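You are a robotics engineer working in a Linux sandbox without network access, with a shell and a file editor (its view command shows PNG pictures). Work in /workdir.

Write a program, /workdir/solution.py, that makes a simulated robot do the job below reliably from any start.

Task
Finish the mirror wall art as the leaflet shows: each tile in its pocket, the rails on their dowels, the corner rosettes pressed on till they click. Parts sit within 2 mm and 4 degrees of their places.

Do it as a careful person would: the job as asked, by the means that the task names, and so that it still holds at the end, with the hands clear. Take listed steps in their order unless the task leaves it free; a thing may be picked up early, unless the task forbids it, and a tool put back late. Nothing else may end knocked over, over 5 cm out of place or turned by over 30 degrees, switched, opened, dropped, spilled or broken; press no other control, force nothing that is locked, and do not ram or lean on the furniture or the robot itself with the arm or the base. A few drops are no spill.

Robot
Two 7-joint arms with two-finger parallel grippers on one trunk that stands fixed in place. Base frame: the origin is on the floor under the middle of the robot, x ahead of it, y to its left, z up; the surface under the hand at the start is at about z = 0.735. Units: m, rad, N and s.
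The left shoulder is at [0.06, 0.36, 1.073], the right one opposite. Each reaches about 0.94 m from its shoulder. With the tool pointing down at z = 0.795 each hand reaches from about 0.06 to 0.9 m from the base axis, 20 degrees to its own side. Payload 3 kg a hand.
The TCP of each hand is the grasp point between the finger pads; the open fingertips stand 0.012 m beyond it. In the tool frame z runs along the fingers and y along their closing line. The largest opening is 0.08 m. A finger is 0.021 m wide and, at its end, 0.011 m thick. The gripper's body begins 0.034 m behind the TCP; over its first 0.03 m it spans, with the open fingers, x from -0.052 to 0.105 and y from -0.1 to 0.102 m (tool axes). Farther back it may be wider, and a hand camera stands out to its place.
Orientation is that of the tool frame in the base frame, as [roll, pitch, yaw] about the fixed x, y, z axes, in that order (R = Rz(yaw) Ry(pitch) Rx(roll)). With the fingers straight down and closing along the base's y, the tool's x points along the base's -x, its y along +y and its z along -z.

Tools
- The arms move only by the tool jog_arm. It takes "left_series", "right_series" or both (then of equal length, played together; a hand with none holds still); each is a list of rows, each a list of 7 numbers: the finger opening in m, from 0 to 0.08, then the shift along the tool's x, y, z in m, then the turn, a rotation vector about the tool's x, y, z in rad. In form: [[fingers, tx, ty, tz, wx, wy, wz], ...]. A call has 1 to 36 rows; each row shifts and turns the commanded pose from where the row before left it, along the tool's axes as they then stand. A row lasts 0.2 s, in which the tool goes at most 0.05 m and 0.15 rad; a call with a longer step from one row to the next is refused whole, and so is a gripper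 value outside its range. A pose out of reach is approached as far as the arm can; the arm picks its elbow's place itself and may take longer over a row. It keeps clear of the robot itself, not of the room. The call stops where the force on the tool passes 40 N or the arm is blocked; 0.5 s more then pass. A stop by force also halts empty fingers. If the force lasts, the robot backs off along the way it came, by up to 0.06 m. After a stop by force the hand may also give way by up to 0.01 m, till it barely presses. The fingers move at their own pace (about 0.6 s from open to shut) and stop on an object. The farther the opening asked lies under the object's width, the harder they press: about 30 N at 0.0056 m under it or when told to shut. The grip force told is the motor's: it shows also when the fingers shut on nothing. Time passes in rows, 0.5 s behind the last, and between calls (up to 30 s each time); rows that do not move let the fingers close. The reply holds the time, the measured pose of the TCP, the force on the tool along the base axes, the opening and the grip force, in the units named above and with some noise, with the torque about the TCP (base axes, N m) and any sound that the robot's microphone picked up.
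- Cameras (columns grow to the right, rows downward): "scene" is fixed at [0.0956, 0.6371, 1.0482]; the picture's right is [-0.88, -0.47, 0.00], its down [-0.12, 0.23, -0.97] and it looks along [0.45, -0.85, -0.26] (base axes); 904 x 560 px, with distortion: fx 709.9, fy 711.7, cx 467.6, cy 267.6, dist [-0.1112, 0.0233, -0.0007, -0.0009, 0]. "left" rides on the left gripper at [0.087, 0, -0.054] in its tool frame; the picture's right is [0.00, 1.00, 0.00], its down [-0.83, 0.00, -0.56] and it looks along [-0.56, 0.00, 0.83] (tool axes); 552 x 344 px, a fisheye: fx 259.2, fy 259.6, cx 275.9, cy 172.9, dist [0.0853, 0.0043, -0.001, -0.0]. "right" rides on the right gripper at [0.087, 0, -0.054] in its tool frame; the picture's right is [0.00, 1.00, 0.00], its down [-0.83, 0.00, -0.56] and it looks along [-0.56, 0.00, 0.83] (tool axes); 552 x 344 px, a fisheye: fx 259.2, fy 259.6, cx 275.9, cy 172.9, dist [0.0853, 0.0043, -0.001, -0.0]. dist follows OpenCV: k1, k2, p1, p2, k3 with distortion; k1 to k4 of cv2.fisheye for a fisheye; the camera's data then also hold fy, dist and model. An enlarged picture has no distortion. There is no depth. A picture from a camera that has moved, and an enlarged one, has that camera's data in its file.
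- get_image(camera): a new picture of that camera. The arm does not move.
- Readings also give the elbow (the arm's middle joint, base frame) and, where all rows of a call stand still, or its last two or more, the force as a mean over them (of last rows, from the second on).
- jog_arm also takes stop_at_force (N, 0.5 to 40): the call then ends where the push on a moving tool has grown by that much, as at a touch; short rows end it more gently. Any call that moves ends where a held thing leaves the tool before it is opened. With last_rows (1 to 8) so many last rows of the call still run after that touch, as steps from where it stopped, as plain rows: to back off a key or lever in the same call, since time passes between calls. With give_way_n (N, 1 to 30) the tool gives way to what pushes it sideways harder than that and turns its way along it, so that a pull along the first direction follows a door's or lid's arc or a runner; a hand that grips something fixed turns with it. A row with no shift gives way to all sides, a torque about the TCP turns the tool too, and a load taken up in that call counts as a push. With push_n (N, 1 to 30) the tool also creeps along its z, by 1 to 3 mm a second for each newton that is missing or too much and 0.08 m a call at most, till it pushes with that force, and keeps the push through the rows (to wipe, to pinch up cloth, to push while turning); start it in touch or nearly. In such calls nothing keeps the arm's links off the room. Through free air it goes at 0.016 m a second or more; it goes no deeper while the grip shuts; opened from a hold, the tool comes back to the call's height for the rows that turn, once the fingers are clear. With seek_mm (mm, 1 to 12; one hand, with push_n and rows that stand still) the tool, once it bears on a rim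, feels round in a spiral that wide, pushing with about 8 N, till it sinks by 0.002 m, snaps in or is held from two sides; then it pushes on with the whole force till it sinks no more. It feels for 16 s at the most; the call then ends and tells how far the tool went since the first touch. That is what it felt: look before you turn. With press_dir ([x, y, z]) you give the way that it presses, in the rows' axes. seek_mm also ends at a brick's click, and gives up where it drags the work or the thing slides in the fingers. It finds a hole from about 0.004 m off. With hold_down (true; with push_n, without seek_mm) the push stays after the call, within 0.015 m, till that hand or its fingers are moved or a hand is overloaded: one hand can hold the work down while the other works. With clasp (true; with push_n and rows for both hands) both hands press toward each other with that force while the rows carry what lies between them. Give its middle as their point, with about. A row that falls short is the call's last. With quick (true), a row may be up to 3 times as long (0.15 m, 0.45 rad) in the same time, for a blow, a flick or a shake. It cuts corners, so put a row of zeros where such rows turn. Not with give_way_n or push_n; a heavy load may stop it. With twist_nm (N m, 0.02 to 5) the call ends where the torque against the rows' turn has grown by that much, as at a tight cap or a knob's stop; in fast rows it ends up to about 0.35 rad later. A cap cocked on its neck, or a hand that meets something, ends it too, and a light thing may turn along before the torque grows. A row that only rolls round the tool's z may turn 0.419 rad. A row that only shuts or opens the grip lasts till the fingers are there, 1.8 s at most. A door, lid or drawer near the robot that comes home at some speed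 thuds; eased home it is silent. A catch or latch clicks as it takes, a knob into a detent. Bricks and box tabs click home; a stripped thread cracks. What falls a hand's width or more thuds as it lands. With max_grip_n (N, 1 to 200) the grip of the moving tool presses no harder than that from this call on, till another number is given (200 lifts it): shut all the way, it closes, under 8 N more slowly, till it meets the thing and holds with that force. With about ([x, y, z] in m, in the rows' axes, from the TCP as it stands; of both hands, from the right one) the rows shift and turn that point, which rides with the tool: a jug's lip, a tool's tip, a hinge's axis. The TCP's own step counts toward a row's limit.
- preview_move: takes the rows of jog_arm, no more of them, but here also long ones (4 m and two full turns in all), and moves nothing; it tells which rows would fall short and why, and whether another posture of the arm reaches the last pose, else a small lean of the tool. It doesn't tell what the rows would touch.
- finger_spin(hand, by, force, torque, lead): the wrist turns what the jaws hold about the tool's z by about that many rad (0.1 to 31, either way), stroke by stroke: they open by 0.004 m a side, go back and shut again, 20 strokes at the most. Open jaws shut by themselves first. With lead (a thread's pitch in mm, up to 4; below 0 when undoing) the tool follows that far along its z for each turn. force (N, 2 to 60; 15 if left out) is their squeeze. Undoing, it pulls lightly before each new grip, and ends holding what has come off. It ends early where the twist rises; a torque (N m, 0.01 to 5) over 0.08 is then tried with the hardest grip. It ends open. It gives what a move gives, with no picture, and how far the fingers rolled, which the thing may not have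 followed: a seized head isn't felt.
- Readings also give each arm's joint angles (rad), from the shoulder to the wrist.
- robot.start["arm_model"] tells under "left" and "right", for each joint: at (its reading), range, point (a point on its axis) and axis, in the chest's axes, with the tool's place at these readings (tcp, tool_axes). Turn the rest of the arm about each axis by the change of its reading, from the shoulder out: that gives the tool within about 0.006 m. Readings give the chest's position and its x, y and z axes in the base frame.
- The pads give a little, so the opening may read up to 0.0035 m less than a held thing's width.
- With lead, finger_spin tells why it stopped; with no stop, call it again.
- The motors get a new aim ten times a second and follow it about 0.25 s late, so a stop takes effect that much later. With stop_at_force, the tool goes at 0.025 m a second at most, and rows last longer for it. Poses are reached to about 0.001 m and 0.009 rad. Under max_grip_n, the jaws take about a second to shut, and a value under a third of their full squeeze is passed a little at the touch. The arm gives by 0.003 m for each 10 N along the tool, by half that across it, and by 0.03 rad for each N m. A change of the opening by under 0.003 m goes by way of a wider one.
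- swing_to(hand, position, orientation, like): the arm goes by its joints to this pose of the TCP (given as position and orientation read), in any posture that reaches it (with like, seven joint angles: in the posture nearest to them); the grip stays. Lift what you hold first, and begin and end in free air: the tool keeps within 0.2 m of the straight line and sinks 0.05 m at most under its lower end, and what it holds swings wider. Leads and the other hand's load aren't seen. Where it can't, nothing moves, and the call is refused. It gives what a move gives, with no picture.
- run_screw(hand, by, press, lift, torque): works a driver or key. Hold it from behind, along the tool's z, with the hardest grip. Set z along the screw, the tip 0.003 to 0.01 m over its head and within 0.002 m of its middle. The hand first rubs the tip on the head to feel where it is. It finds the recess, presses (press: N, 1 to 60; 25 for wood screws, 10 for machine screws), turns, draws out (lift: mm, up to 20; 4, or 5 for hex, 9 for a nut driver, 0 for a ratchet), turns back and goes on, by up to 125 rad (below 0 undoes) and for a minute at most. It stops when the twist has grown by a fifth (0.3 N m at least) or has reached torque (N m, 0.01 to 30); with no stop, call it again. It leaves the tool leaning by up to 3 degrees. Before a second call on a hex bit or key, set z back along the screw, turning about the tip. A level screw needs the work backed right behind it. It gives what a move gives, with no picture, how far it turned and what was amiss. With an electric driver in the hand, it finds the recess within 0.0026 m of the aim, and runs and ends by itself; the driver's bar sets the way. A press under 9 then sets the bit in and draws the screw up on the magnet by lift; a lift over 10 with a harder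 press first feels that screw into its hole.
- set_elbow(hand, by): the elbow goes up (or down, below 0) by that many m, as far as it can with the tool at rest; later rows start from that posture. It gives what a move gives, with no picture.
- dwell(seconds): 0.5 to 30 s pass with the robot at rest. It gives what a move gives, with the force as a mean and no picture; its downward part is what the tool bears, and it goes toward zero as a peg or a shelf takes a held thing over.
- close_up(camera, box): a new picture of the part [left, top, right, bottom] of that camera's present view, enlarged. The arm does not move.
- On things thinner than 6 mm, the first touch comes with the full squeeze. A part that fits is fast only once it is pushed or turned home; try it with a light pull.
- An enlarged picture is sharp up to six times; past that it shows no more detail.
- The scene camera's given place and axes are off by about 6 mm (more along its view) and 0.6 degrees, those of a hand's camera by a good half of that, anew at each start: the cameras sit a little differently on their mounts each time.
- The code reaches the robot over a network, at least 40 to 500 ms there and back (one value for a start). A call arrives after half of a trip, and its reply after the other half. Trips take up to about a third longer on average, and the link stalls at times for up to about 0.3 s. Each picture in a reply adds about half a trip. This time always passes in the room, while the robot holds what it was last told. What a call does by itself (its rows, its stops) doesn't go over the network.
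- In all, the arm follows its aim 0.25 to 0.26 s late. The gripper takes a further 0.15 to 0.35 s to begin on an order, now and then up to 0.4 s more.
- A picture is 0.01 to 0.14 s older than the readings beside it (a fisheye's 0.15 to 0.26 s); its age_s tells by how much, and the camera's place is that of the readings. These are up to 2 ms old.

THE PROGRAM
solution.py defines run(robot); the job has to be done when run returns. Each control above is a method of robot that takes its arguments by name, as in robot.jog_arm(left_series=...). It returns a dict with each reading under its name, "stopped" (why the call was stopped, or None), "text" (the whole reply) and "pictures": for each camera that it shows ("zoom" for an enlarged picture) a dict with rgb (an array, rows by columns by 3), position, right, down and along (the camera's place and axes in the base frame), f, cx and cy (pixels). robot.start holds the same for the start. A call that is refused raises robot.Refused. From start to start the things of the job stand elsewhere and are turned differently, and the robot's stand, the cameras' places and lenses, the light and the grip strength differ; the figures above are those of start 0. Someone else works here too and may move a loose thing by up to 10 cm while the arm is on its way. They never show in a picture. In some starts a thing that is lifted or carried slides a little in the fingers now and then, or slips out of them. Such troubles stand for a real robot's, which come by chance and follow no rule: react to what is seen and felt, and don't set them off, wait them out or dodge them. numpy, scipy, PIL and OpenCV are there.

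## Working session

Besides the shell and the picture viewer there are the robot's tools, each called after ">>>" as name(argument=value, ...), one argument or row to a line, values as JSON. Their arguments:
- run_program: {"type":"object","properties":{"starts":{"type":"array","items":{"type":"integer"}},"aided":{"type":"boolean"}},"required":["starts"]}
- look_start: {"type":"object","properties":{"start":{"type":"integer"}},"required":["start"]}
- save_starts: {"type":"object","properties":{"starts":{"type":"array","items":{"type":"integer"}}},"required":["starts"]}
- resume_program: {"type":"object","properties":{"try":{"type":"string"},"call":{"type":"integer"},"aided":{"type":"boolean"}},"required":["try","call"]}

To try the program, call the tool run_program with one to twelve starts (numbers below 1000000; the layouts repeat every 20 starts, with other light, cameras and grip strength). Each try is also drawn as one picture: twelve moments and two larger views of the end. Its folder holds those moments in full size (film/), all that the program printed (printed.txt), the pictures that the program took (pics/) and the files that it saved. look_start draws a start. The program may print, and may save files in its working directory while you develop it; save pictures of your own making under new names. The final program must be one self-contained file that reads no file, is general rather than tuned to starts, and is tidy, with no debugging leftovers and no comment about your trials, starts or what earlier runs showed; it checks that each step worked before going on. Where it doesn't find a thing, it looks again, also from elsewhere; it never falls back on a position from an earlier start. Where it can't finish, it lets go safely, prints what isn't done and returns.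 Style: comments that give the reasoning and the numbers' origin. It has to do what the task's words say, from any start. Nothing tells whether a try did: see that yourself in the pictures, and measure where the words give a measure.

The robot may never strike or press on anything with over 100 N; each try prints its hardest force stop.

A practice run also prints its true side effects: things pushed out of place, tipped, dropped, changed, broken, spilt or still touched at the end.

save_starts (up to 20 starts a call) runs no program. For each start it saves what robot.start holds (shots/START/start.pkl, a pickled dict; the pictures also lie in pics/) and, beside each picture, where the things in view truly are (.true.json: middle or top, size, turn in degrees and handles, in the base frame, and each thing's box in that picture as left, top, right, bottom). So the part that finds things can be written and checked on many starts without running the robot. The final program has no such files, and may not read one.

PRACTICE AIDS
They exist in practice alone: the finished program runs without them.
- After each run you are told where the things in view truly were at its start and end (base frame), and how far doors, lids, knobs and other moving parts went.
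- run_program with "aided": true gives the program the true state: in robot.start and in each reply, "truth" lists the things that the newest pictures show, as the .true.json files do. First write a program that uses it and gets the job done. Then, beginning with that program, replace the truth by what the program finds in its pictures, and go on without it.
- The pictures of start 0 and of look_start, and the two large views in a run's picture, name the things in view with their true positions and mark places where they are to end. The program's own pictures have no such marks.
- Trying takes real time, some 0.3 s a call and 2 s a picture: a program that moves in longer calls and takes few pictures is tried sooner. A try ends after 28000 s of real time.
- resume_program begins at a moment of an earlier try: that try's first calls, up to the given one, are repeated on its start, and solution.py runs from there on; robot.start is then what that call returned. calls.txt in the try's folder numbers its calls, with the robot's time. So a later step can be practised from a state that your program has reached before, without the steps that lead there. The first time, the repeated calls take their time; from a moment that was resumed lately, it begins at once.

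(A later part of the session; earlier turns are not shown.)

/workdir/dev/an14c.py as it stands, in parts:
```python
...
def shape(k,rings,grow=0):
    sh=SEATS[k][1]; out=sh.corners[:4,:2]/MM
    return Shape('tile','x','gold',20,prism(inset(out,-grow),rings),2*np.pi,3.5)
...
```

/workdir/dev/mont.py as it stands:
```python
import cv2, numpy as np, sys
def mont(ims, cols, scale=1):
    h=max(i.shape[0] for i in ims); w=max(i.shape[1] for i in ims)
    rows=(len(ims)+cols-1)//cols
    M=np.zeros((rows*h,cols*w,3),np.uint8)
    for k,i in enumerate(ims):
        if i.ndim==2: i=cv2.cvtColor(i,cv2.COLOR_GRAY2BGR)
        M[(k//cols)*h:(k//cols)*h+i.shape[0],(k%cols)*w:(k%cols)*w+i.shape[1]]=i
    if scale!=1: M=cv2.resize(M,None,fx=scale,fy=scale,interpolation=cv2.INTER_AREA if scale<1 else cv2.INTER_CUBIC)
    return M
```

>>> run_program(
  starts=[200,201,202,203,204,205,206,207,208,209,210,211],
)

```text
start 200: the program ran to its end; ended at 856 s after 434 calls; force stops 0; side effects: none; picture: runs/057_start200/film.png
truly, at the start (base frame, m): painted art panel middle [0.496, -0.216, 0.745], turned 87.0 degrees; gold mirror tile middle [0.769, 0.035, 0.742], turned 25.0 degrees; black mirror tile middle [0.544, 0.107, 0.742], turned 154.0 degrees; silver mirror tile middle [0.538, 0.032, 0.742], turned -12.0 degrees; silver mirror tile middle [0.641, 0.139, 0.742], turned 71.0 degrees; gold mirror tile middle [0.364, 0.021, 0.742], turned -7.0 degrees; silver mirror tile middle [0.429, 0.11, 0.742], turned 172.0 degrees; black mirror tile middle [0.606, -0.013, 0.742], turned -86.0 degrees; black mirror tile middle [0.345, -0.056, 0.742], turned 98.0 degrees; silver mirror tile middle [0.461, 0.211, 0.742], turned 127.0 degrees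; gold mirror tile middle [0.445, 0.019, 0.742], turned 39.0 degrees; long frame rail middle [0.478, -0.412, 0.746], turned -179.0 degrees; long frame rail middle [0.506, -0.463, 0.746], turned 0.0 degrees; short frame rail middle [0.489, -0.528, 0.746], turned 5.0 degrees; short frame rail middle [0.444, -0.598, 0.746], turned -163.0 degrees; corner rosette middle [0.68, -0.033, 0.754], turned -91.0 degrees
truly, at the end (base frame, m): painted art panel middle [0.496, -0.217, 0.745], turned 87.0 degrees; gold mirror tile middle [0.466, -0.295, 0.758], turned 98.0 degrees; black mirror tile middle [0.461, -0.259, 0.758], turned 99.0 degrees; silver mirror tile middle [0.453, -0.212, 0.758], turned 98.0 degrees; silver mirror tile middle [0.509, -0.292, 0.758], turned 99.0 degrees; gold mirror tile middle [0.5, -0.245, 0.758], turned 99.0 degrees; silver mirror tile middle [0.493, -0.19, 0.758], turned 99.0 degrees; black mirror tile middle [0.485, -0.147, 0.758], turned 99.0 degrees; black mirror tile middle [0.542, -0.226, 0.758], turned 99.0 degrees; silver mirror tile middle [0.534, -0.178, 0.758], turned 99.0 degrees; gold mirror tile middle [0.529, -0.143, 0.758], turned 99.0 degrees; long frame rail middle [0.4, -0.212, 0.755], turned -93.0 degrees; long frame rail middle [0.592, -0.222, 0.755], turned 87.0 degrees; short frame rail middle [0.488, -0.352, 0.755], turned -3.0 degrees; short frame rail middle [0.504, -0.081, 0.755], turned 177.0 degrees; corner rosette middle [0.408, -0.076, 0.763], turned -95.0 degrees
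The wall art is finished.

start 201: the program ran to its end; ended at 953 s after 505 calls; force stops 0; side effects: none; picture: runs/057_start201/film.png
truly, at the start (base frame, m): painted art panel middle [0.415, -0.267, 0.745], turned -93.0 degrees; gold mirror tile middle [0.424, 0.177, 0.742], turned -62.0 degrees; black mirror tile middle [0.584, 0.0, 0.742], turned -149.0 degrees; silver mirror tile middle [0.719, 0.025, 0.742], turned 3.0 degrees; silver mirror tile middle [0.347, 0.128, 0.742], turned 58.0 degrees; gold mirror tile middle [0.442, -0.042, 0.742], turned 76.0 degrees; silver mirror tile middle [0.448, 0.098, 0.742], turned -109.0 degrees; black mirror tile middle [0.599, -0.108, 0.742], turned 162.0 degrees; black mirror tile middle [0.612, 0.095, 0.742], turned 164.0 degrees; silver mirror tile middle [0.375, 0.043, 0.742], turned -31.0 degrees; gold mirror tile middle [0.334, -0.058, 0.742], turned -149.0 degrees; long frame rail middle [0.524, -0.459, 0.746], turned 177.0 degrees; long frame rail middle [0.401, -0.521, 0.746], turned 178.0 degrees; short frame rail middle [0.388, -0.579, 0.746], turned 8.0 degrees; short frame rail middle [0.466, -0.654, 0.746], turned -161.0 degrees; corner rosette middle [0.511, -0.038, 0.754], turned 111.0 degrees
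truly, at the end (base frame, m): painted art panel middle [0.416, -0.267, 0.745], turned -92.0 degrees; gold mirror tile middle [0.446, -0.189, 0.758], turned -80.0 degrees; black mirror tile middle [0.452, -0.226, 0.758], turned -80.0 degrees; silver mirror tile middle [0.46, -0.271, 0.758], turned -81.0 degrees; silver mirror tile middle [0.403, -0.193, 0.758], turned -80.0 degrees; gold mirror tile middle [0.412, -0.239, 0.758], turned -81.0 degrees; silver mirror tile middle [0.421, -0.293, 0.758], turned -80.0 degrees; black mirror tile middle [0.429, -0.337, 0.758], turned -81.0 degrees; black mirror tile middle [0.372, -0.258, 0.758], turned -80.0 degrees; silver mirror tile middle [0.379, -0.306, 0.758], turned -80.0 degrees; gold mirror tile middle [0.385, -0.343, 0.758], turned -80.0 degrees; long frame rail middle [0.513, -0.272, 0.755], turned -92.0 degrees; long frame rail middle [0.32, -0.263, 0.755], turned -92.0 degrees; short frame rail middle [0.411, -0.403, 0.755], turned -2.0 degrees; short frame rail middle [0.423, -0.131, 0.755], turned 177.0 degrees; corner rosette middle [0.315, -0.399, 0.763], turned 62.0 degrees
The wall art is finished.

start 202: the program ran to its end; ended at 1000 s after 542 calls; force stops 0; side effects: none; picture: runs/057_start202/film.png
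truly, at the start (base frame, m): painted art panel middle [0.52, -0.246, 0.745], turned -91.0 degrees; gold mirror tile middle [0.56, 0.037, 0.742], turned 77.0 degrees; black mirror tile middle [0.526, 0.158, 0.742], turned -17.0 degrees; silver mirror tile middle [0.743, 0.126, 0.742], turned 119.0 degrees; silver mirror tile middle [0.409, 0.055, 0.742], turned 97.0 degrees; gold mirror tile middle [0.415, 0.238, 0.742], turned -152.0 degrees; silver mirror tile middle [0.473, 0.059, 0.742], turned -129.0 degrees; black mirror tile middle [0.709, -0.053, 0.742], turned 150.0 degrees; black mirror tile middle [0.39, 0.152, 0.742], turned 126.0 degrees; silver mirror tile middle [0.732, 0.059, 0.742], turned -153.0 degrees; gold mirror tile middle [0.45, -0.041, 0.742], turned -28.0 degrees; long frame rail middle [0.532, -0.424, 0.746], turned 0.0 degrees; long frame rail middle [0.566, -0.473, 0.746], turned -5.0 degrees; short frame rail middle [0.546, -0.556, 0.746], turned 0.0 degrees; short frame rail middle [0.539, -0.613, 0.746], turned 8.0 degrees; corner rosette middle [0.639, 0.024, 0.754], turned 89.0 degrees
truly, at the end (base frame, m): painted art panel middle [0.521, -0.247, 0.745], turned -91.0 degrees; gold mirror tile middle [0.548, -0.168, 0.758], turned -79.0 degrees; black mirror tile middle [0.555, -0.205, 0.758], turned -79.0 degrees; silver mirror tile middle [0.565, -0.249, 0.758], turned -79.0 degrees; silver mirror tile middle [0.506, -0.171, 0.758], turned -79.0 degrees; gold mirror tile middle [0.517, -0.22, 0.758], turned -79.0 degrees; silver mirror tile middle [0.527, -0.273, 0.758], turned -78.0 degrees; black mirror tile middle [0.535, -0.316, 0.758], turned -79.0 degrees; black mirror tile middle [0.475, -0.239, 0.758], turned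 -79.0 degrees; silver mirror tile middle [0.485, -0.287, 0.758], turned -79.0 degrees; gold mirror tile middle [0.492, -0.323, 0.758], turned -79.0 degrees; long frame rail middle [0.425, -0.245, 0.755], turned 89.0 degrees; long frame rail middle [0.617, -0.249, 0.755], turned 89.0 degrees; short frame rail middle [0.519, -0.383, 0.755], turned -1.0 degrees; short frame rail middle [0.524, -0.111, 0.755], turned -1.0 degrees; corner rosette middle [0.427, -0.109, 0.763], turned 89.0 degrees
The wall art is finished.

start 203: the program ran to its end; ended at 971 s after 504 calls; force stops 0; side effects: none; picture: runs/057_start203/film.png
truly, at the start (base frame, m): painted art panel middle [0.528, -0.231, 0.745], turned 86.0 degrees; gold mirror tile middle [0.533, 0.242, 0.742], turned -162.0 degrees; black mirror tile middle [0.619, 0.003, 0.742], turned 15.0 degrees; silver mirror tile middle [0.831, 0.017, 0.742], turned 41.0 degrees; silver mirror tile middle [0.428, 0.094, 0.742], turned -88.0 degrees; gold mirror tile middle [0.448, -0.015, 0.742], turned 34.0 degrees; silver mirror tile middle [0.404, 0.223, 0.742], turned 113.0 degrees; black mirror tile middle [0.492, 0.162, 0.742], turned 2.0 degrees; black mirror tile middle [0.518, 0.073, 0.742], turned 4.0 degrees; silver mirror tile middle [0.707, 0.068, 0.742], turned 29.0 degrees; gold mirror tile middle [0.732, -0.094, 0.742], turned -89.0 degrees; long frame rail middle [0.526, -0.422, 0.746], turned -2.0 degrees; long frame rail middle [0.518, -0.469, 0.746], turned -4.0 degrees; short frame rail middle [0.474, -0.538, 0.746], turned -2.0 degrees; short frame rail middle [0.486, -0.597, 0.746], turned -7.0 degrees; corner rosette middle [0.588, 0.081, 0.754], turned -92.0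 degrees
truly, at the end (base frame, m): painted art panel middle [0.529, -0.232, 0.745], turned 86.0 degrees; gold mirror tile middle [0.498, -0.31, 0.758], turned 98.0 degrees; black mirror tile middle [0.492, -0.273, 0.758], turned 99.0 degrees; silver mirror tile middle [0.486, -0.226, 0.758], turned 99.0 degrees; silver mirror tile middle [0.54, -0.307, 0.758], turned 98.0 degrees; gold mirror tile middle [0.532, -0.26, 0.758], turned 98.0 degrees; silver mirror tile middle [0.525, -0.206, 0.758], turned 98.0 degrees; black mirror tile middle [0.518, -0.161, 0.758], turned 98.0 degrees; black mirror tile middle [0.574, -0.242, 0.758], turned 99.0 degrees; silver mirror tile middle [0.566, -0.194, 0.758], turned 99.0 degrees; gold mirror tile middle [0.561, -0.156, 0.758], turned 99.0 degrees; long frame rail middle [0.433, -0.226, 0.755], turned 86.0 degrees; long frame rail middle [0.625, -0.237, 0.755], turned 86.0 degrees; short frame rail middle [0.52, -0.367, 0.755], turned -3.0 degrees; short frame rail middle [0.537, -0.096, 0.755], turned -4.0 degrees; corner rosette middle [0.441, -0.09, 0.763], turned -96.0 degrees
Looking again: the silver tile 50 x 30 has been moved.
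The wall art is finished.

start 204: the program ran to its end; ended at 1491 s after 652 calls; force stops 1, the hardest at 40 N; side effects: none; picture: runs/057_start204/film.png
truly, at the start (base frame, m): painted art panel middle [0.355, -0.243, 0.745], turned -87.0 degrees; gold mirror tile middle [0.607, 0.153, 0.742], turned 65.0 degrees; black mirror tile middle [0.513, -0.06, 0.742], turned -76.0 degrees; silver mirror tile middle [0.479, 0.216, 0.742], turned -27.0 degrees; silver mirror tile middle [0.29, 0.064, 0.742], turned 80.0 degrees; gold mirror tile middle [0.285, -0.013, 0.742], turned -89.0 degrees; silver mirror tile middle [0.417, 0.018, 0.742], turned -55.0 degrees; black mirror tile middle [0.347, 0.188, 0.742], turned -111.0 degrees; black mirror tile middle [0.505, 0.152, 0.742], turned 35.0 degrees; silver mirror tile middle [0.429, 0.164, 0.742], turned -9.0 degrees; gold mirror tile middle [0.349, -0.006, 0.742], turned -88.0 degrees; long frame rail middle [0.361, -0.434, 0.746], turned 3.0 degrees; long frame rail middle [0.422, -0.508, 0.746], turned -1.0 degrees; short frame rail middle [0.312, -0.623, 0.746], turned 3.0 degrees; short frame rail middle [0.428, -0.563, 0.746], turned 5.0 degrees; corner rosette middle [0.578, -0.104, 0.754], turned -129.0 degrees
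truly, at the end (base frame, m): painted art panel middle [0.356, -0.243, 0.745], turned -87.0 degrees; gold mirror tile middle [0.377, -0.163, 0.758], turned -74.0 degrees; black mirror tile middle [0.386, -0.198, 0.758], turned -74.0 degrees; silver mirror tile middle [0.4, -0.242, 0.758], turned -75.0 degrees; silver mirror tile middle [0.335, -0.17, 0.758], turned -75.0 degrees; gold mirror tile middle [0.349, -0.216, 0.758], turned -74.0 degrees; silver mirror tile middle [0.363, -0.269, 0.758], turned -75.0 degrees; black mirror tile middle [0.375, -0.311, 0.758], turned -75.0 degrees; black mirror tile middle [0.31, -0.238, 0.758], turned -75.0 degrees; silver mirror tile middle [0.322, -0.285, 0.758], turned -74.0 degrees; gold mirror tile middle [0.333, -0.322, 0.758], turned -74.0 degrees; long frame rail middle [0.452, -0.238, 0.755], turned 93.0 degrees; long frame rail middle [0.26, -0.25, 0.755], turned -87.0 degrees; short frame rail middle [0.364, -0.379, 0.755], turned 3.0 degrees; short frame rail middle [0.348, -0.108, 0.755], turned 4.0 degrees; corner rosette middle [0.46, -0.373, 0.763], turned -171.0 degrees
Looking again: the right arm stopped in row 24 (right hand): the force on the tool passed its limit at 40 N (the readings are from after the stop); the commanded pose is now the measured one.
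The wall art is finished.

start 205: the program ran to its end; ended at 1006 s after 487 calls; force stops 0; side effects: none; picture: runs/057_start205/film.png
truly, at the start (base frame, m): painted art panel middle [0.525, -0.23, 0.745], turned -90.0 degrees; gold mirror tile middle [0.656, 0.037, 0.742], turned -180.0 degrees; black mirror tile middle [0.605, 0.192, 0.742], turned -70.0 degrees; silver mirror tile middle [0.409, -0.031, 0.742], turned 23.0 degrees; silver mirror tile middle [0.421, 0.202, 0.742], turned -11.0 degrees; gold mirror tile middle [0.545, -0.018, 0.742], turned 108.0 degrees; silver mirror tile middle [0.562, 0.123, 0.742], turned 74.0 degrees; black mirror tile middle [0.428, 0.054, 0.742], turned 96.0 degrees; black mirror tile middle [0.377, -0.158, 0.742], turned 100.0 degrees; silver mirror tile middle [0.485, 0.051, 0.742], turned 82.0 degrees; gold mirror tile middle [0.714, 0.102, 0.742], turned -5.0 degrees; long frame rail middle [0.509, -0.421, 0.746], turned 3.0 degrees; long frame rail middle [0.595, -0.467, 0.746], turned -1.0 degrees; short frame rail middle [0.572, -0.512, 0.746], turned 5.0 degrees; short frame rail middle [0.505, -0.562, 0.746], turned 5.0 degrees; corner rosette middle [0.704, -0.172, 0.754], turned 40.0 degrees
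truly, at the end (base frame, m): painted art panel middle [0.526, -0.23, 0.745], turned -90.0 degrees; gold mirror tile middle [0.551, -0.151, 0.758], turned -78.0 degrees; black mirror tile middle [0.559, -0.187, 0.758], turned -78.0 degrees; silver mirror tile middle [0.569, -0.233, 0.758], turned -78.0 degrees; silver mirror tile middle [0.509, -0.155, 0.758], turned -78.0 degrees; gold mirror tile middle [0.52, -0.202, 0.758], turned -78.0 degrees; silver mirror tile middle [0.532, -0.256, 0.758], turned -78.0 degrees; black mirror tile middle [0.541, -0.298, 0.758], turned -78.0 degrees; black mirror tile middle [0.48, -0.222, 0.758], turned -78.0 degrees; silver mirror tile middle [0.49, -0.269, 0.758], turned -78.0 degrees; gold mirror tile middle [0.498, -0.307, 0.758], turned -78.0 degrees; long frame rail middle [0.429, -0.23, 0.755], turned 90.0 degrees; long frame rail middle [0.621, -0.23, 0.755], turned 90.0 degrees; short frame rail middle [0.526, -0.366, 0.755], turned 0.0 degrees; short frame rail middle [0.525, -0.094, 0.755], turned 0.0 degrees; corner rosette middle [0.621, -0.094, 0.763], turned 41.0 degrees
The wall art is finished.

start 206: the program ran to its end; ended at 1575 s after 753 calls; force stops 0; side effects: none; picture: runs/057_start206/film.png
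truly, at the start (base frame, m): painted art panel middle [0.34, -0.18, 0.745], turned -91.0 degrees; gold mirror tile middle [0.544, 0.116, 0.742], turned 153.0 degrees; black mirror tile middle [0.243, 0.05, 0.742], turned 98.0 degrees; silver mirror tile middle [0.306, 0.274, 0.742], turned 23.0 degrees; silver mirror tile middle [0.556, -0.001, 0.742], turned 83.0 degrees; gold mirror tile middle [0.319, 0.109, 0.742], turned -13.0 degrees; silver mirror tile middle [0.443, 0.021, 0.742], turned 92.0 degrees; black mirror tile middle [0.469, 0.131, 0.742], turned 178.0 degrees; black mirror tile middle [0.31, 0.021, 0.742], turned 86.0 degrees; silver mirror tile middle [0.369, 0.019, 0.742], turned -40.0 degrees; gold mirror tile middle [0.443, 0.219, 0.742], turned -136.0 degrees; long frame rail middle [0.411, -0.38, 0.746], turned 5.0 degrees; long frame rail middle [0.423, -0.436, 0.746], turned 2.0 degrees; short frame rail middle [0.392, -0.483, 0.746], turned 2.0 degrees; short frame rail middle [0.377, -0.535, 0.746], turned 9.0 degrees; corner rosette middle [0.647, 0.087, 0.754], turned 97.0 degrees
truly, at the end (base frame, m): painted art panel middle [0.34, -0.18, 0.745], turned -91.0 degrees; gold mirror tile middle [0.368, -0.1, 0.758], turned -79.0 degrees; black mirror tile middle [0.375, -0.137, 0.758], turned -79.0 degrees; silver mirror tile middle [0.384, -0.183, 0.758], turned -79.0 degrees; silver mirror tile middle [0.326, -0.106, 0.758], turned -79.0 degrees; gold mirror tile middle [0.336, -0.153, 0.758], turned -79.0 degrees; silver mirror tile middle [0.346, -0.206, 0.758], turned -79.0 degrees; black mirror tile middle [0.354, -0.248, 0.758], turned -79.0 degrees; black mirror tile middle [0.295, -0.173, 0.758], turned -79.0 degrees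; silver mirror tile middle [0.304, -0.22, 0.758], turned -79.0 degrees; gold mirror tile middle [0.311, -0.256, 0.758], turned -79.0 degrees; long frame rail middle [0.437, -0.182, 0.755], turned 89.0 degrees; long frame rail middle [0.244, -0.178, 0.755], turned -91.0 degrees; short frame rail middle [0.343, -0.044, 0.755], turned -1.0 degrees; short frame rail middle [0.338, -0.316, 0.755], turned -1.0 degrees; corner rosette middle [0.242, -0.314, 0.763], turned -84.0 degrees
Looking again: the long rail has been moved.
Looking again: the long rail has slipped out of the hand.
Looking again: the short rail has slipped out of the hand.
The wall art is finished.

start 207: the program ran to its end; ended at 941 s after 500 calls; force stops 0; side effects: none; picture: runs/057_start207/film.png
truly, at the start (base frame, m): painted art panel middle [0.425, -0.227, 0.745], turned -84.0 degrees; gold mirror tile middle [0.592, 0.18, 0.742], turned -171.0 degrees; black mirror tile middle [0.444, 0.017, 0.742], turned -140.0 degrees; silver mirror tile middle [0.425, 0.161, 0.742], turned 29.0 degrees; silver mirror tile middle [0.306, 0.116, 0.742], turned 93.0 degrees; gold mirror tile middle [0.33, 0.034, 0.742], turned -11.0 degrees; silver mirror tile middle [0.523, 0.081, 0.742], turned 148.0 degrees; black mirror tile middle [0.536, 0.008, 0.742], turned -26.0 degrees; black mirror tile middle [0.399, 0.095, 0.742], turned 172.0 degrees; silver mirror tile middle [0.394, -0.037, 0.742], turned -174.0 degrees; gold mirror tile middle [0.701, 0.12, 0.742], turned -159.0 degrees; long frame rail middle [0.403, -0.425, 0.746], turned -3.0 degrees; long frame rail middle [0.428, -0.489, 0.746], turned 1.0 degrees; short frame rail middle [0.383, -0.528, 0.746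], turned 0.0 degrees; short frame rail middle [0.441, -0.584, 0.746], turned 5.0 degrees; corner rosette middle [0.62, -0.109, 0.754], turned -26.0 degrees
truly, at the end (base frame, m): painted art panel middle [0.425, -0.227, 0.745], turned -84.0 degrees; gold mirror tile middle [0.443, -0.146, 0.758], turned -72.0 degrees; black mirror tile middle [0.454, -0.18, 0.758], turned -72.0 degrees; silver mirror tile middle [0.468, -0.225, 0.758], turned -72.0 degrees; silver mirror tile middle [0.401, -0.155, 0.758], turned -72.0 degrees; gold mirror tile middle [0.417, -0.2, 0.758], turned -72.0 degrees; silver mirror tile middle [0.434, -0.252, 0.758], turned -72.0 degrees; black mirror tile middle [0.446, -0.294, 0.758], turned -72.0 degrees; black mirror tile middle [0.38, -0.225, 0.758], turned -72.0 degrees; silver mirror tile middle [0.394, -0.271, 0.758], turned -72.0 degrees; gold mirror tile middle [0.405, -0.307, 0.758], turned -72.0 degrees; long frame rail middle [0.52, -0.217, 0.755], turned 96.0 degrees; long frame rail middle [0.329, -0.238, 0.755], turned 96.0 degrees; short frame rail middle [0.439, -0.363, 0.755], turned 6.0 degrees; short frame rail middle [0.41, -0.092, 0.755], turned 6.0 degrees; corner rosette middle [0.344, -0.373, 0.763], turned -65.0 degrees
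The wall art is finished.

start 208: the program ran to its end; ended at 1168 s after 568 calls; force stops 0; side effects: none; picture: runs/057_start208/film.png
truly, at the start (base frame, m): painted art panel middle [0.555, -0.289, 0.745], turned -88.0 degrees; gold mirror tile middle [0.697, 0.117, 0.742], turned -25.0 degrees; black mirror tile middle [0.664, -0.046, 0.742], turned 164.0 degrees; silver mirror tile middle [0.858, 0.022, 0.742], turned -170.0 degrees; silver mirror tile middle [0.741, 0.005, 0.742], turned -115.0 degrees; gold mirror tile middle [0.55, 0.002, 0.742], turned 86.0 degrees; silver mirror tile middle [0.603, 0.069, 0.742], turned 174.0 degrees; black mirror tile middle [0.464, 0.091, 0.742], turned -104.0 degrees; black mirror tile middle [0.527, 0.178, 0.742], turned -146.0 degrees; silver mirror tile middle [0.562, -0.076, 0.742], turned -179.0 degrees; gold mirror tile middle [0.532, 0.089, 0.742], turned 122.0 degrees; long frame rail middle [0.626, -0.475, 0.746], turned -1.0 degrees; long frame rail middle [0.632, -0.53, 0.746], turned -3.0 degrees; short frame rail middle [0.635, -0.58, 0.746], turned 6.0 degrees; short frame rail middle [0.605, -0.63, 0.746], turned 2.0 degrees; corner rosette middle [0.715, -0.238, 0.754], turned 88.0 degrees
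truly, at the end (base frame, m): painted art panel middle [0.555, -0.289, 0.745], turned -88.0 degrees; gold mirror tile middle [0.577, -0.208, 0.758], turned -76.0 degrees; black mirror tile middle [0.586, -0.245, 0.758], turned -76.0 degrees; silver mirror tile middle [0.599, -0.29, 0.758], turned -76.0 degrees; silver mirror tile middle [0.536, -0.215, 0.758], turned -76.0 degrees; gold mirror tile middle [0.549, -0.262, 0.758], turned -76.0 degrees; silver mirror tile middle [0.563, -0.316, 0.758], turned -76.0 degrees; black mirror tile middle [0.574, -0.36, 0.761], turned -74.0 degrees; black mirror tile middle [0.51, -0.285, 0.758], turned -75.0 degrees; silver mirror tile middle [0.522, -0.331, 0.758], turned -75.0 degrees; gold mirror tile middle [0.531, -0.367, 0.758], turned -76.0 degrees; long frame rail middle [0.459, -0.293, 0.755], turned 93.0 degrees; long frame rail middle [0.651, -0.285, 0.755], turned 93.0 degrees; short frame rail middle [0.561, -0.425, 0.755], turned 2.0 degrees; short frame rail middle [0.549, -0.153, 0.755], turned 3.0 degrees; corner rosette middle [0.465, -0.429, 0.763], turned 46.0 degrees
Looking again: the gold tile 60 x 30 has been moved.
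Looking again: the gold tile 60 x 30 is not in its seat.
The wall art is finished.

start 209: the program ran to its end; ended at 891 s after 464 calls; force stops 0; side effects: none; picture: runs/057_start209/film.png
truly, at the start (base frame, m): painted art panel middle [0.436, -0.238, 0.745], turned -90.0 degrees; gold mirror tile middle [0.494, 0.201, 0.742], turned -105.0 degrees; black mirror tile middle [0.5, 0.004, 0.742], turned 122.0 degrees; silver mirror tile middle [0.535, 0.131, 0.742], turned 180.0 degrees; silver mirror tile middle [0.328, 0.162, 0.742], turned -111.0 degrees; gold mirror tile middle [0.358, 0.052, 0.742], turned 98.0 degrees; silver mirror tile middle [0.433, 0.165, 0.742], turned -53.0 degrees; black mirror tile middle [0.59, 0.053, 0.742], turned 40.0 degrees; black mirror tile middle [0.558, 0.22, 0.742], turned 107.0 degrees; silver mirror tile middle [0.427, -0.029, 0.742], turned -157.0 degrees; gold mirror tile middle [0.611, -0.051, 0.742], turned 176.0 degrees; long frame rail middle [0.415, -0.421, 0.746], turned -3.0 degrees; long frame rail middle [0.421, -0.484, 0.746], turned 6.0 degrees; short frame rail middle [0.431, -0.612, 0.746], turned 177.0 degrees; short frame rail middle [0.444, -0.549, 0.746], turned 10.0 degrees; corner rosette middle [0.596, -0.128, 0.754], turned -16.0 degrees
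truly, at the end (base frame, m): painted art panel middle [0.436, -0.238, 0.745], turned -90.0 degrees; gold mirror tile middle [0.461, -0.158, 0.758], turned -78.0 degrees; black mirror tile middle [0.47, -0.194, 0.758], turned -78.0 degrees; silver mirror tile middle [0.48, -0.24, 0.758], turned -77.0 degrees; silver mirror tile middle [0.419, -0.163, 0.758], turned -78.0 degrees; gold mirror tile middle [0.43, -0.211, 0.758], turned -78.0 degrees; silver mirror tile middle [0.442, -0.263, 0.758], turned -78.0 degrees; black mirror tile middle [0.452, -0.305, 0.758], turned -78.0 degrees; black mirror tile middle [0.391, -0.23, 0.758], turned -78.0 degrees; silver mirror tile middle [0.401, -0.278, 0.758], turned -78.0 degrees; gold mirror tile middle [0.408, -0.315, 0.758], turned -78.0 degrees; long frame rail middle [0.532, -0.237, 0.755], turned 90.0 degrees; long frame rail middle [0.34, -0.238, 0.755], turned 90.0 degrees; short frame rail middle [0.436, -0.102, 0.755], turned 180.0 degrees; short frame rail middle [0.437, -0.374, 0.755], turned 0.0 degrees; corner rosette middle [0.531, -0.101, 0.763], turned -15.0 degrees
The wall art is finished.

start 210: the program ran to its end; ended at 858 s after 463 calls; force stops 0; side effects: none; picture: runs/057_start210/film.png
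truly, at the start (base frame, m): painted art panel middle [0.563, -0.287, 0.745], turned -89.0 degrees; gold mirror tile middle [0.473, 0.12, 0.742], turned -74.0 degrees; black mirror tile middle [0.538, 0.09, 0.742], turned -20.0 degrees; silver mirror tile middle [0.548, 0.177, 0.742], turned -85.0 degrees; silver mirror tile middle [0.491, 0.016, 0.742], turned 89.0 degrees; gold mirror tile middle [0.47, -0.066, 0.742], turned -89.0 degrees; silver mirror tile middle [0.488, 0.205, 0.742], turned 62.0 degrees; black mirror tile middle [0.698, 0.066, 0.742], turned 4.0 degrees; black mirror tile middle [0.639, -0.034, 0.742], turned 3.0 degrees; silver mirror tile middle [0.778, 0.094, 0.742], turned 160.0 degrees; gold mirror tile middle [0.717, -0.016, 0.742], turned -145.0 degrees; long frame rail middle [0.582, -0.47, 0.746], turned -3.0 degrees; long frame rail middle [0.586, -0.523, 0.746], turned 0.0 degrees; short frame rail middle [0.593, -0.58, 0.746], turned 10.0 degrees; short frame rail middle [0.517, -0.633, 0.746], turned 178.0 degrees; corner rosette middle [0.551, 0.027, 0.754], turned 34.0 degrees
truly, at the end (base frame, m): painted art panel middle [0.564, -0.288, 0.745], turned -88.0 degrees; gold mirror tile middle [0.588, -0.208, 0.758], turned -76.0 degrees; black mirror tile middle [0.596, -0.244, 0.758], turned -77.0 degrees; silver mirror tile middle [0.608, -0.288, 0.758], turned -77.0 degrees; silver mirror tile middle [0.546, -0.214, 0.758], turned -76.0 degrees; gold mirror tile middle [0.557, -0.261, 0.758], turned -76.0 degrees; silver mirror tile middle [0.571, -0.313, 0.758], turned -76.0 degrees; black mirror tile middle [0.581, -0.355, 0.758], turned -76.0 degrees; black mirror tile middle [0.518, -0.281, 0.758], turned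 -76.0 degrees; silver mirror tile middle [0.529, -0.328, 0.758], turned -77.0 degrees; gold mirror tile middle [0.538, -0.365, 0.758], turned -77.0 degrees; long frame rail middle [0.468, -0.29, 0.755], turned 91.0 degrees; long frame rail middle [0.66, -0.285, 0.755], turned 92.0 degrees; short frame rail middle [0.568, -0.423, 0.755], turned 2.0 degrees; short frame rail middle [0.56, -0.152, 0.755], turned -179.0 degrees; corner rosette middle [0.464, -0.154, 0.763], turned 35.0 degrees
The wall art is finished.

start 211: the program ran to its end; ended at 992 s after 551 calls; force stops 0; side effects: none; picture: runs/057_start211/film.png
truly, at the start (base frame, m): painted art panel middle [0.362, -0.19, 0.745], turned -88.0 degrees; gold mirror tile middle [0.416, 0.263, 0.742], turned 179.0 degrees; black mirror tile middle [0.23, 0.017, 0.742], turned -108.0 degrees; silver mirror tile middle [0.294, 0.07, 0.742], turned 92.0 degrees; silver mirror tile middle [0.354, 0.095, 0.742], turned -30.0 degrees; gold mirror tile middle [0.37, 0.176, 0.742], turned 42.0 degrees; silver mirror tile middle [0.562, 0.172, 0.742], turned 66.0 degrees; black mirror tile middle [0.567, -0.018, 0.742], turned -162.0 degrees; black mirror tile middle [0.495, 0.093, 0.742], turned 139.0 degrees; silver mirror tile middle [0.455, 0.184, 0.742], turned -91.0 degrees; gold mirror tile middle [0.643, 0.09, 0.742], turned -55.0 degrees; long frame rail middle [0.351, -0.378, 0.746], turned -1.0 degrees; long frame rail middle [0.414, -0.421, 0.746], turned 1.0 degrees; short frame rail middle [0.315, -0.48, 0.746], turned -6.0 degrees; short frame rail middle [0.314, -0.56, 0.746], turned -3.0 degrees; corner rosette middle [0.292, 0.0, 0.754], turned -1.0 degrees
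truly, at the end (base frame, m): painted art panel middle [0.362, -0.19, 0.745], turned -87.0 degrees; gold mirror tile middle [0.384, -0.108, 0.758], turned -75.0 degrees; black mirror tile middle [0.392, -0.144, 0.758], turned -75.0 degrees; silver mirror tile middle [0.406, -0.191, 0.758], turned -75.0 degrees; silver mirror tile middle [0.343, -0.115, 0.758], turned -76.0 degrees; gold mirror tile middle [0.355, -0.163, 0.758], turned -75.0 degrees; silver mirror tile middle [0.369, -0.215, 0.758], turned -75.0 degrees; black mirror tile middle [0.38, -0.257, 0.758], turned -75.0 degrees; black mirror tile middle [0.315, -0.184, 0.758], turned -75.0 degrees; silver mirror tile middle [0.328, -0.23, 0.758], turned -76.0 degrees; gold mirror tile middle [0.337, -0.267, 0.758], turned -75.0 degrees; long frame rail middle [0.457, -0.186, 0.755], turned 93.0 degrees; long frame rail middle [0.265, -0.194, 0.755], turned 93.0 degrees; short frame rail middle [0.368, -0.325, 0.755], turned 3.0 degrees; short frame rail middle [0.355, -0.054, 0.755], turned 2.0 degrees; corner rosette middle [0.259, -0.058, 0.763], turned 2.0 degrees
The wall art is finished.
```

```bash
cd /workdir; ls runs/057_start208 runs/057_start208/film; ls runs/057_start208/pics | head -5; ls runs/057_start208/pics | wc -l; sed -n '40,260p' runs/057_start208/calls.txt | cut -c1-150 | head -20
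```

```text
runs/057_start208:
calls.txt
film
film.png
pics
printed.txt
solution.py

runs/057_start208/film:
00_0s.png
01_39s.png
02_96s.png
03_122s.png
04_179s.png
05_259s.png
06_368s.png
07_528s.png
08_733s.png
09_865s.png
10_1016s.png
11_1168s.png
000_left.json
000_left.png
000_right.json
000_right.png
000_scene.json
236
40 99.4 s jog_arm
41 99.6 s close_up
42 101.2 s preview_move
43 106.0 s jog_arm
44 106.2 s close_up
45 107.8 s jog_arm
46 110.2 s jog_arm
47 111.3 s jog_arm
48 112.5 s jog_arm
49 113.6 s jog_arm
50 115.4 s jog_arm
51 121.4 s jog_arm
52 121.7 s close_up
53 123.9 s jog_arm
54 126.4 s jog_arm
55 128.2 s jog_arm
56 129.8 s jog_arm
57 130.1 s preview_move
58 133.5 s jog_arm
59 133.7 s close_up
```

View /workdir/runs/057_start208/film.png

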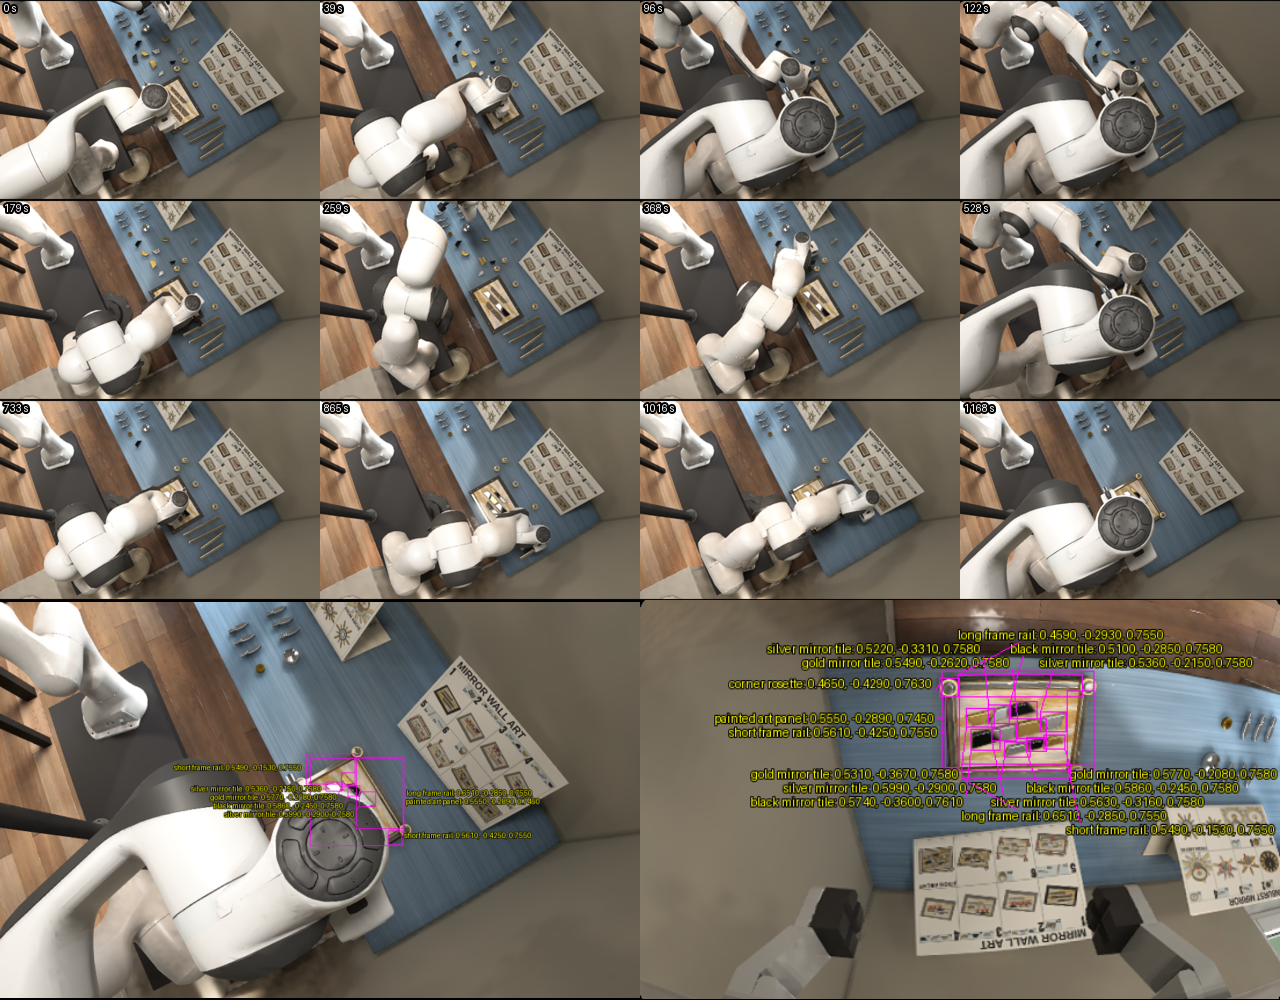

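```bash
cd /workdir/runs/057_start208; ls pics/*.png | sed 's/pics.//' | tr '\n' ' '; echo; cat pics/$(ls pics | grep zoom | grep json | head -1); echo; awk '{printf "%s:%s:%s ", $1,$2,substr($4,1,3)}' calls.txt | cut -c1-3600
```

```text
000_left.png 000_right.png 000_scene.png 004_zoom.png 006_zoom.png 009_zoom.png 011_zoom.png 014_zoom.png 016_zoom.png 020_zoom.png 024_zoom.png 028_zoom.png 031_zoom.png 036_zoom.png 042_zoom.png 046_zoom.png 049_zoom.png 053_zoom.png 057_zoom.png 068_zoom.png 076_zoom.png 080_zoom.png 085_zoom.png 094_zoom.png 105_zoom.png 108_zoom.png 112_zoom.png 115_zoom.png 125_zoom.png 135_zoom.png 138_zoom.png 141_zoom.png 146_zoom.png 148_zoom.png 151_zoom.png 153_zoom.png 155_zoom.png 157_zoom.png 161_zoom.png 165_zoom.png 168_zoom.png 176_zoom.png 186_zoom.png 189_zoom.png 192_zoom.png 209_zoom.png 211_zoom.png 214_zoom.png 216_zoom.png 218_zoom.png 220_zoom.png 223_zoom.png 227_zoom.png 230_zoom.png 238_zoom.png 247_zoom.png 250_zoom.png 253_zoom.png 257_zoom.png 260_zoom.png 263_zoom.png 268_zoom.png 275_zoom.png 284_zoom.png 288_zoom.png 299_zoom.png 307_zoom.png 312_zoom.png 324_zoom.png 329_zoom.png 335_zoom.png 345_zoom.png 348_zoom.png 351_zoom.png 354_zoom.png 359_zoom.png 372_zoom.png 375_zoom.png 378_zoom.png 386_zoom.png 394_zoom.png 397_zoom.png 400_zoom.png 409_zoom.png 417_zoom.png 420_zoom.png 423_zoom.png 433_zoom.png 441_zoom.png 444_zoom.png 449_zoom.png 459_zoom.png 467_zoom.png 470_zoom.png 473_zoom.png 483_zoom.png 490_zoom.png 493_zoom.png 504_zoom.png 508_zoom.png 516_zoom.png 526_zoom.png 529_zoom.png 532_zoom.png 540_zoom.png 550_zoom.png 553_zoom.png 556_zoom.png 565_zoom.png 577_zoom.png 580_zoom.png 583_zoom.png 592_zoom.png 600_zoom.png 604_zoom.png 607_zoom.png 613_zoom.png 621_zoom.png 
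{"position": [0.5208, -0.4107, 1.1598], "right": [-0.0009, 1.0, 0.0002], "down": [0.8799, 0.0007, 0.4751], "along": [0.4751, 0.0006, -0.8799], "f": 383.4, "cx": 275.6, "cy": 334.7, "age_s": 0.227}
1:3.1:jog 2:5.5:jog 3:5.7:clo 4:8.4:jog 5:8.7:clo 6:11.6:jog 7:11.9:clo 8:14.2:jog 9:14.4:clo 10:17.4:jog 11:17.6:clo 12:20.4:jog 13:20.6:clo 14:23.8:pre 15:27.0:jog 16:27.3:clo 17:28.1:pre 18:33.0:jog 19:33.2:clo 20:33.9:pre 21:38.7:jog 22:39.0:clo 23:39.6:pre 24:43.2:jog 25:43.5:clo 26:44.2:pre 27:49.8:jog 28:50.1:clo 29:56.8:jog 30:57.0:pre 31:63.0:jog 32:63.2:clo 33:63.9:pre 34:68.3:jog 35:68.6:clo 36:69.3:pre 37:72.9:jog 38:73.1:clo 39:95.5:pre 40:99.4:jog 41:99.6:clo 42:101.2:pre 43:106.0:jog 44:106.2:clo 45:107.8:jog 46:110.2:jog 47:111.3:jog 48:112.5:jog 49:113.6:jog 50:115.4:jog 51:121.4:jog 52:121.7:clo 53:123.9:jog 54:126.4:jog 55:128.2:jog 56:129.8:jog 57:130.1:pre 58:133.5:jog 59:133.7:clo 60:134.3:pre 61:138.0:jog 62:138.2:clo 63:144.1:jog 64:144.4:pre 65:150.5:jog 66:150.8:clo 67:152.3:jog 68:153.5:jog 69:154.7:jog 70:157.0:jog 71:158.2:jog 72:159.9:jog 73:167.5:jog 74:167.8:clo 75:169.8:jog 76:171.8:jog 77:173.7:jog 78:175.8:jog 79:177.4:jog 80:179.0:jog 81:179.3:pre 82:182.1:jog 83:182.3:clo 84:182.9:pre 85:186.3:jog 86:186.5:clo 87:187.2:pre 88:192.4:jog 89:192.7:clo 90:194.1:pre 91:198.7:jog 92:199.0:clo 93:200.6:jog 94:202.9:jog 95:204.1:jog 96:205.2:jog 97:206.4:jog 98:208.6:jog 99:215.4:jog 100:215.7:clo 101:217.9:jog 102:219.1:jog 103:220.2:jog 104:222.8:jog 105:224.5:jog 106:226.1:jog 107:226.4:pre 108:229.2:jog 109:229.4:clo 110:230.1:pre 111:234.5:jog 112:234.8:clo 113:236.4:pre 114:240.9:jog 115:241.1:clo 116:242.9:jog 117:245.2:jog 118:250.5:jog 119:250.8:clo 120:254.4:jog 121:254.6:clo 122:258.4:jog 123:258.6:clo 124:261.8:jog 125:262.1:clo 126:265.8:jog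 127:266.1:clo 128:269.7:jog 129:269.9:clo 130:273.0:pre 131:276.2:jog 132:276.5:clo 133:294.5:pre 134:298.2:jog 135:298.4:clo 136:300.2:pre 137:305.3:jog 138:305.5:clo 139:307.1:jog 140:308.2:jog 141:310.6:jog 142:312.4:jog 143:320.7:jog 144:322.1:jog 145:322.3:clo 146:324.6:jog 147:325.7:jog 148:327.7:jog 149:329.6:jog 150:331.4:jog 151:332.9:jog 152:333.3:pre 153:336.1:jog 154:336.3:clo 155:336.9:pre 156:340.3:jog 157:340.5:clo 158:341.1:pre 159:343.5:jog 160:343.7:clo 161:347.6:jog 162:348.7:jog 163:349.9:jog 164:351.0:jog 165:354.0:jog 166:355.7:jog 167:363.8:jog 168:365.1:jog 169:367.6:jog 170:369.2:jog 171:370.8:jog 172:372.5:jog 173:374.9:jog 174:380.0:jog 175:380.2:clo 176:383.8:jog 177:384.1:clo 178:388.2:jog 179:388.5:clo 180:391.6:jog 181:391.9:clo 182:395.7:jog 183:395.9:clo 184:399.5:jog 185:399.8:clo 186:402.9:pre 187:406.1:jog 188:406.3:clo 189:423.7:pre 190:427.5:jog 191:427.7:clo 192:429.4:pre 193:434.0:jog 194:434.3:clo 195:435.9:jog 196:438.2:jog 197:439.4:jog 198:441.1:jog 199:449.2:jog 200:450.5:jog 201:450.8:clo 202:453.0:jog 203:454.1:jog 204:457.0:jog 205:458.1:jog 206:460.3:jog 207:461.8:jog 208:462.1:pre 209:464.9:jog 210:465.2:clo 211:465.7:pre 212:469.1:jog 213:469.3:clo 214:469.9:pre 215:472.3:jog 216:472.5:clo 217:473.1:pre 218:477.5:jog 219:477.8:clo 220:479.4:pre 221:482.4:jog 222:482.6:clo 223:483.9:pre 224:486.9:jog 225:487.2:clo 226:493.8:jog 227:494.1:pre 228:500.0:jog 229:500.2:clo 230:501.8:jog 231:502.9:jog 232:505.3:jog 233:506.4:jog 234:508.2:jog 235:514.6:jog 236:514.8:clo 237:517.2:jog 238:518.3:jog 239:520.9:jog 240:522.4:jog 241:524.0:jog 242:524.3:pre 243:527.5:jog 244:527.8:clo 245:533.9:jog 246:534.2:pre 247:541.7:jog 248:541.9:clo 249:543.5:jog 250:544.6:jog 251:545.8:jog 252:548.2:jog 253:549.3:jog 254:550.5:jog 255:552.0:jog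 256:560.1:jog 257:565.0:jog 258:565.3:clo 259:567.5:jog 260:568.7:jog 261:571.4:jog 262:573.0:jog 263:574.5:jog 264:574.8:pre 265:578.2:jog 266:578.5:clo 267:583.3:jog 268:583.6:pre 26
```

```bash
cd /workdir/dev; cat > an74.py <<'E'
import cv2,sys,numpy as np
from mont import mont
d=sys.argv[1]; ims=[]
for n in sys.argv[2:]:
    im=cv2.imread(f'/workdir/runs/{d}/pics/{int(n):03d}_zoom.png')[::-1,::-1].copy()
    s=410/max(im.shape[:2]); im=cv2.resize(im,None,fx=s,fy=s,interpolation=cv2.INTER_AREA)
    cv2.putText(im,n,(5,25),0,0.8,(0,255,255),2); ims.append(im)
cv2.imwrite('o.png',mont(ims,4))
E
python3 an74.py 057_start208 057 068 080 085 094 105 115 125 135 176 186 192 238 247 260 621
```

```text
(no output)
```

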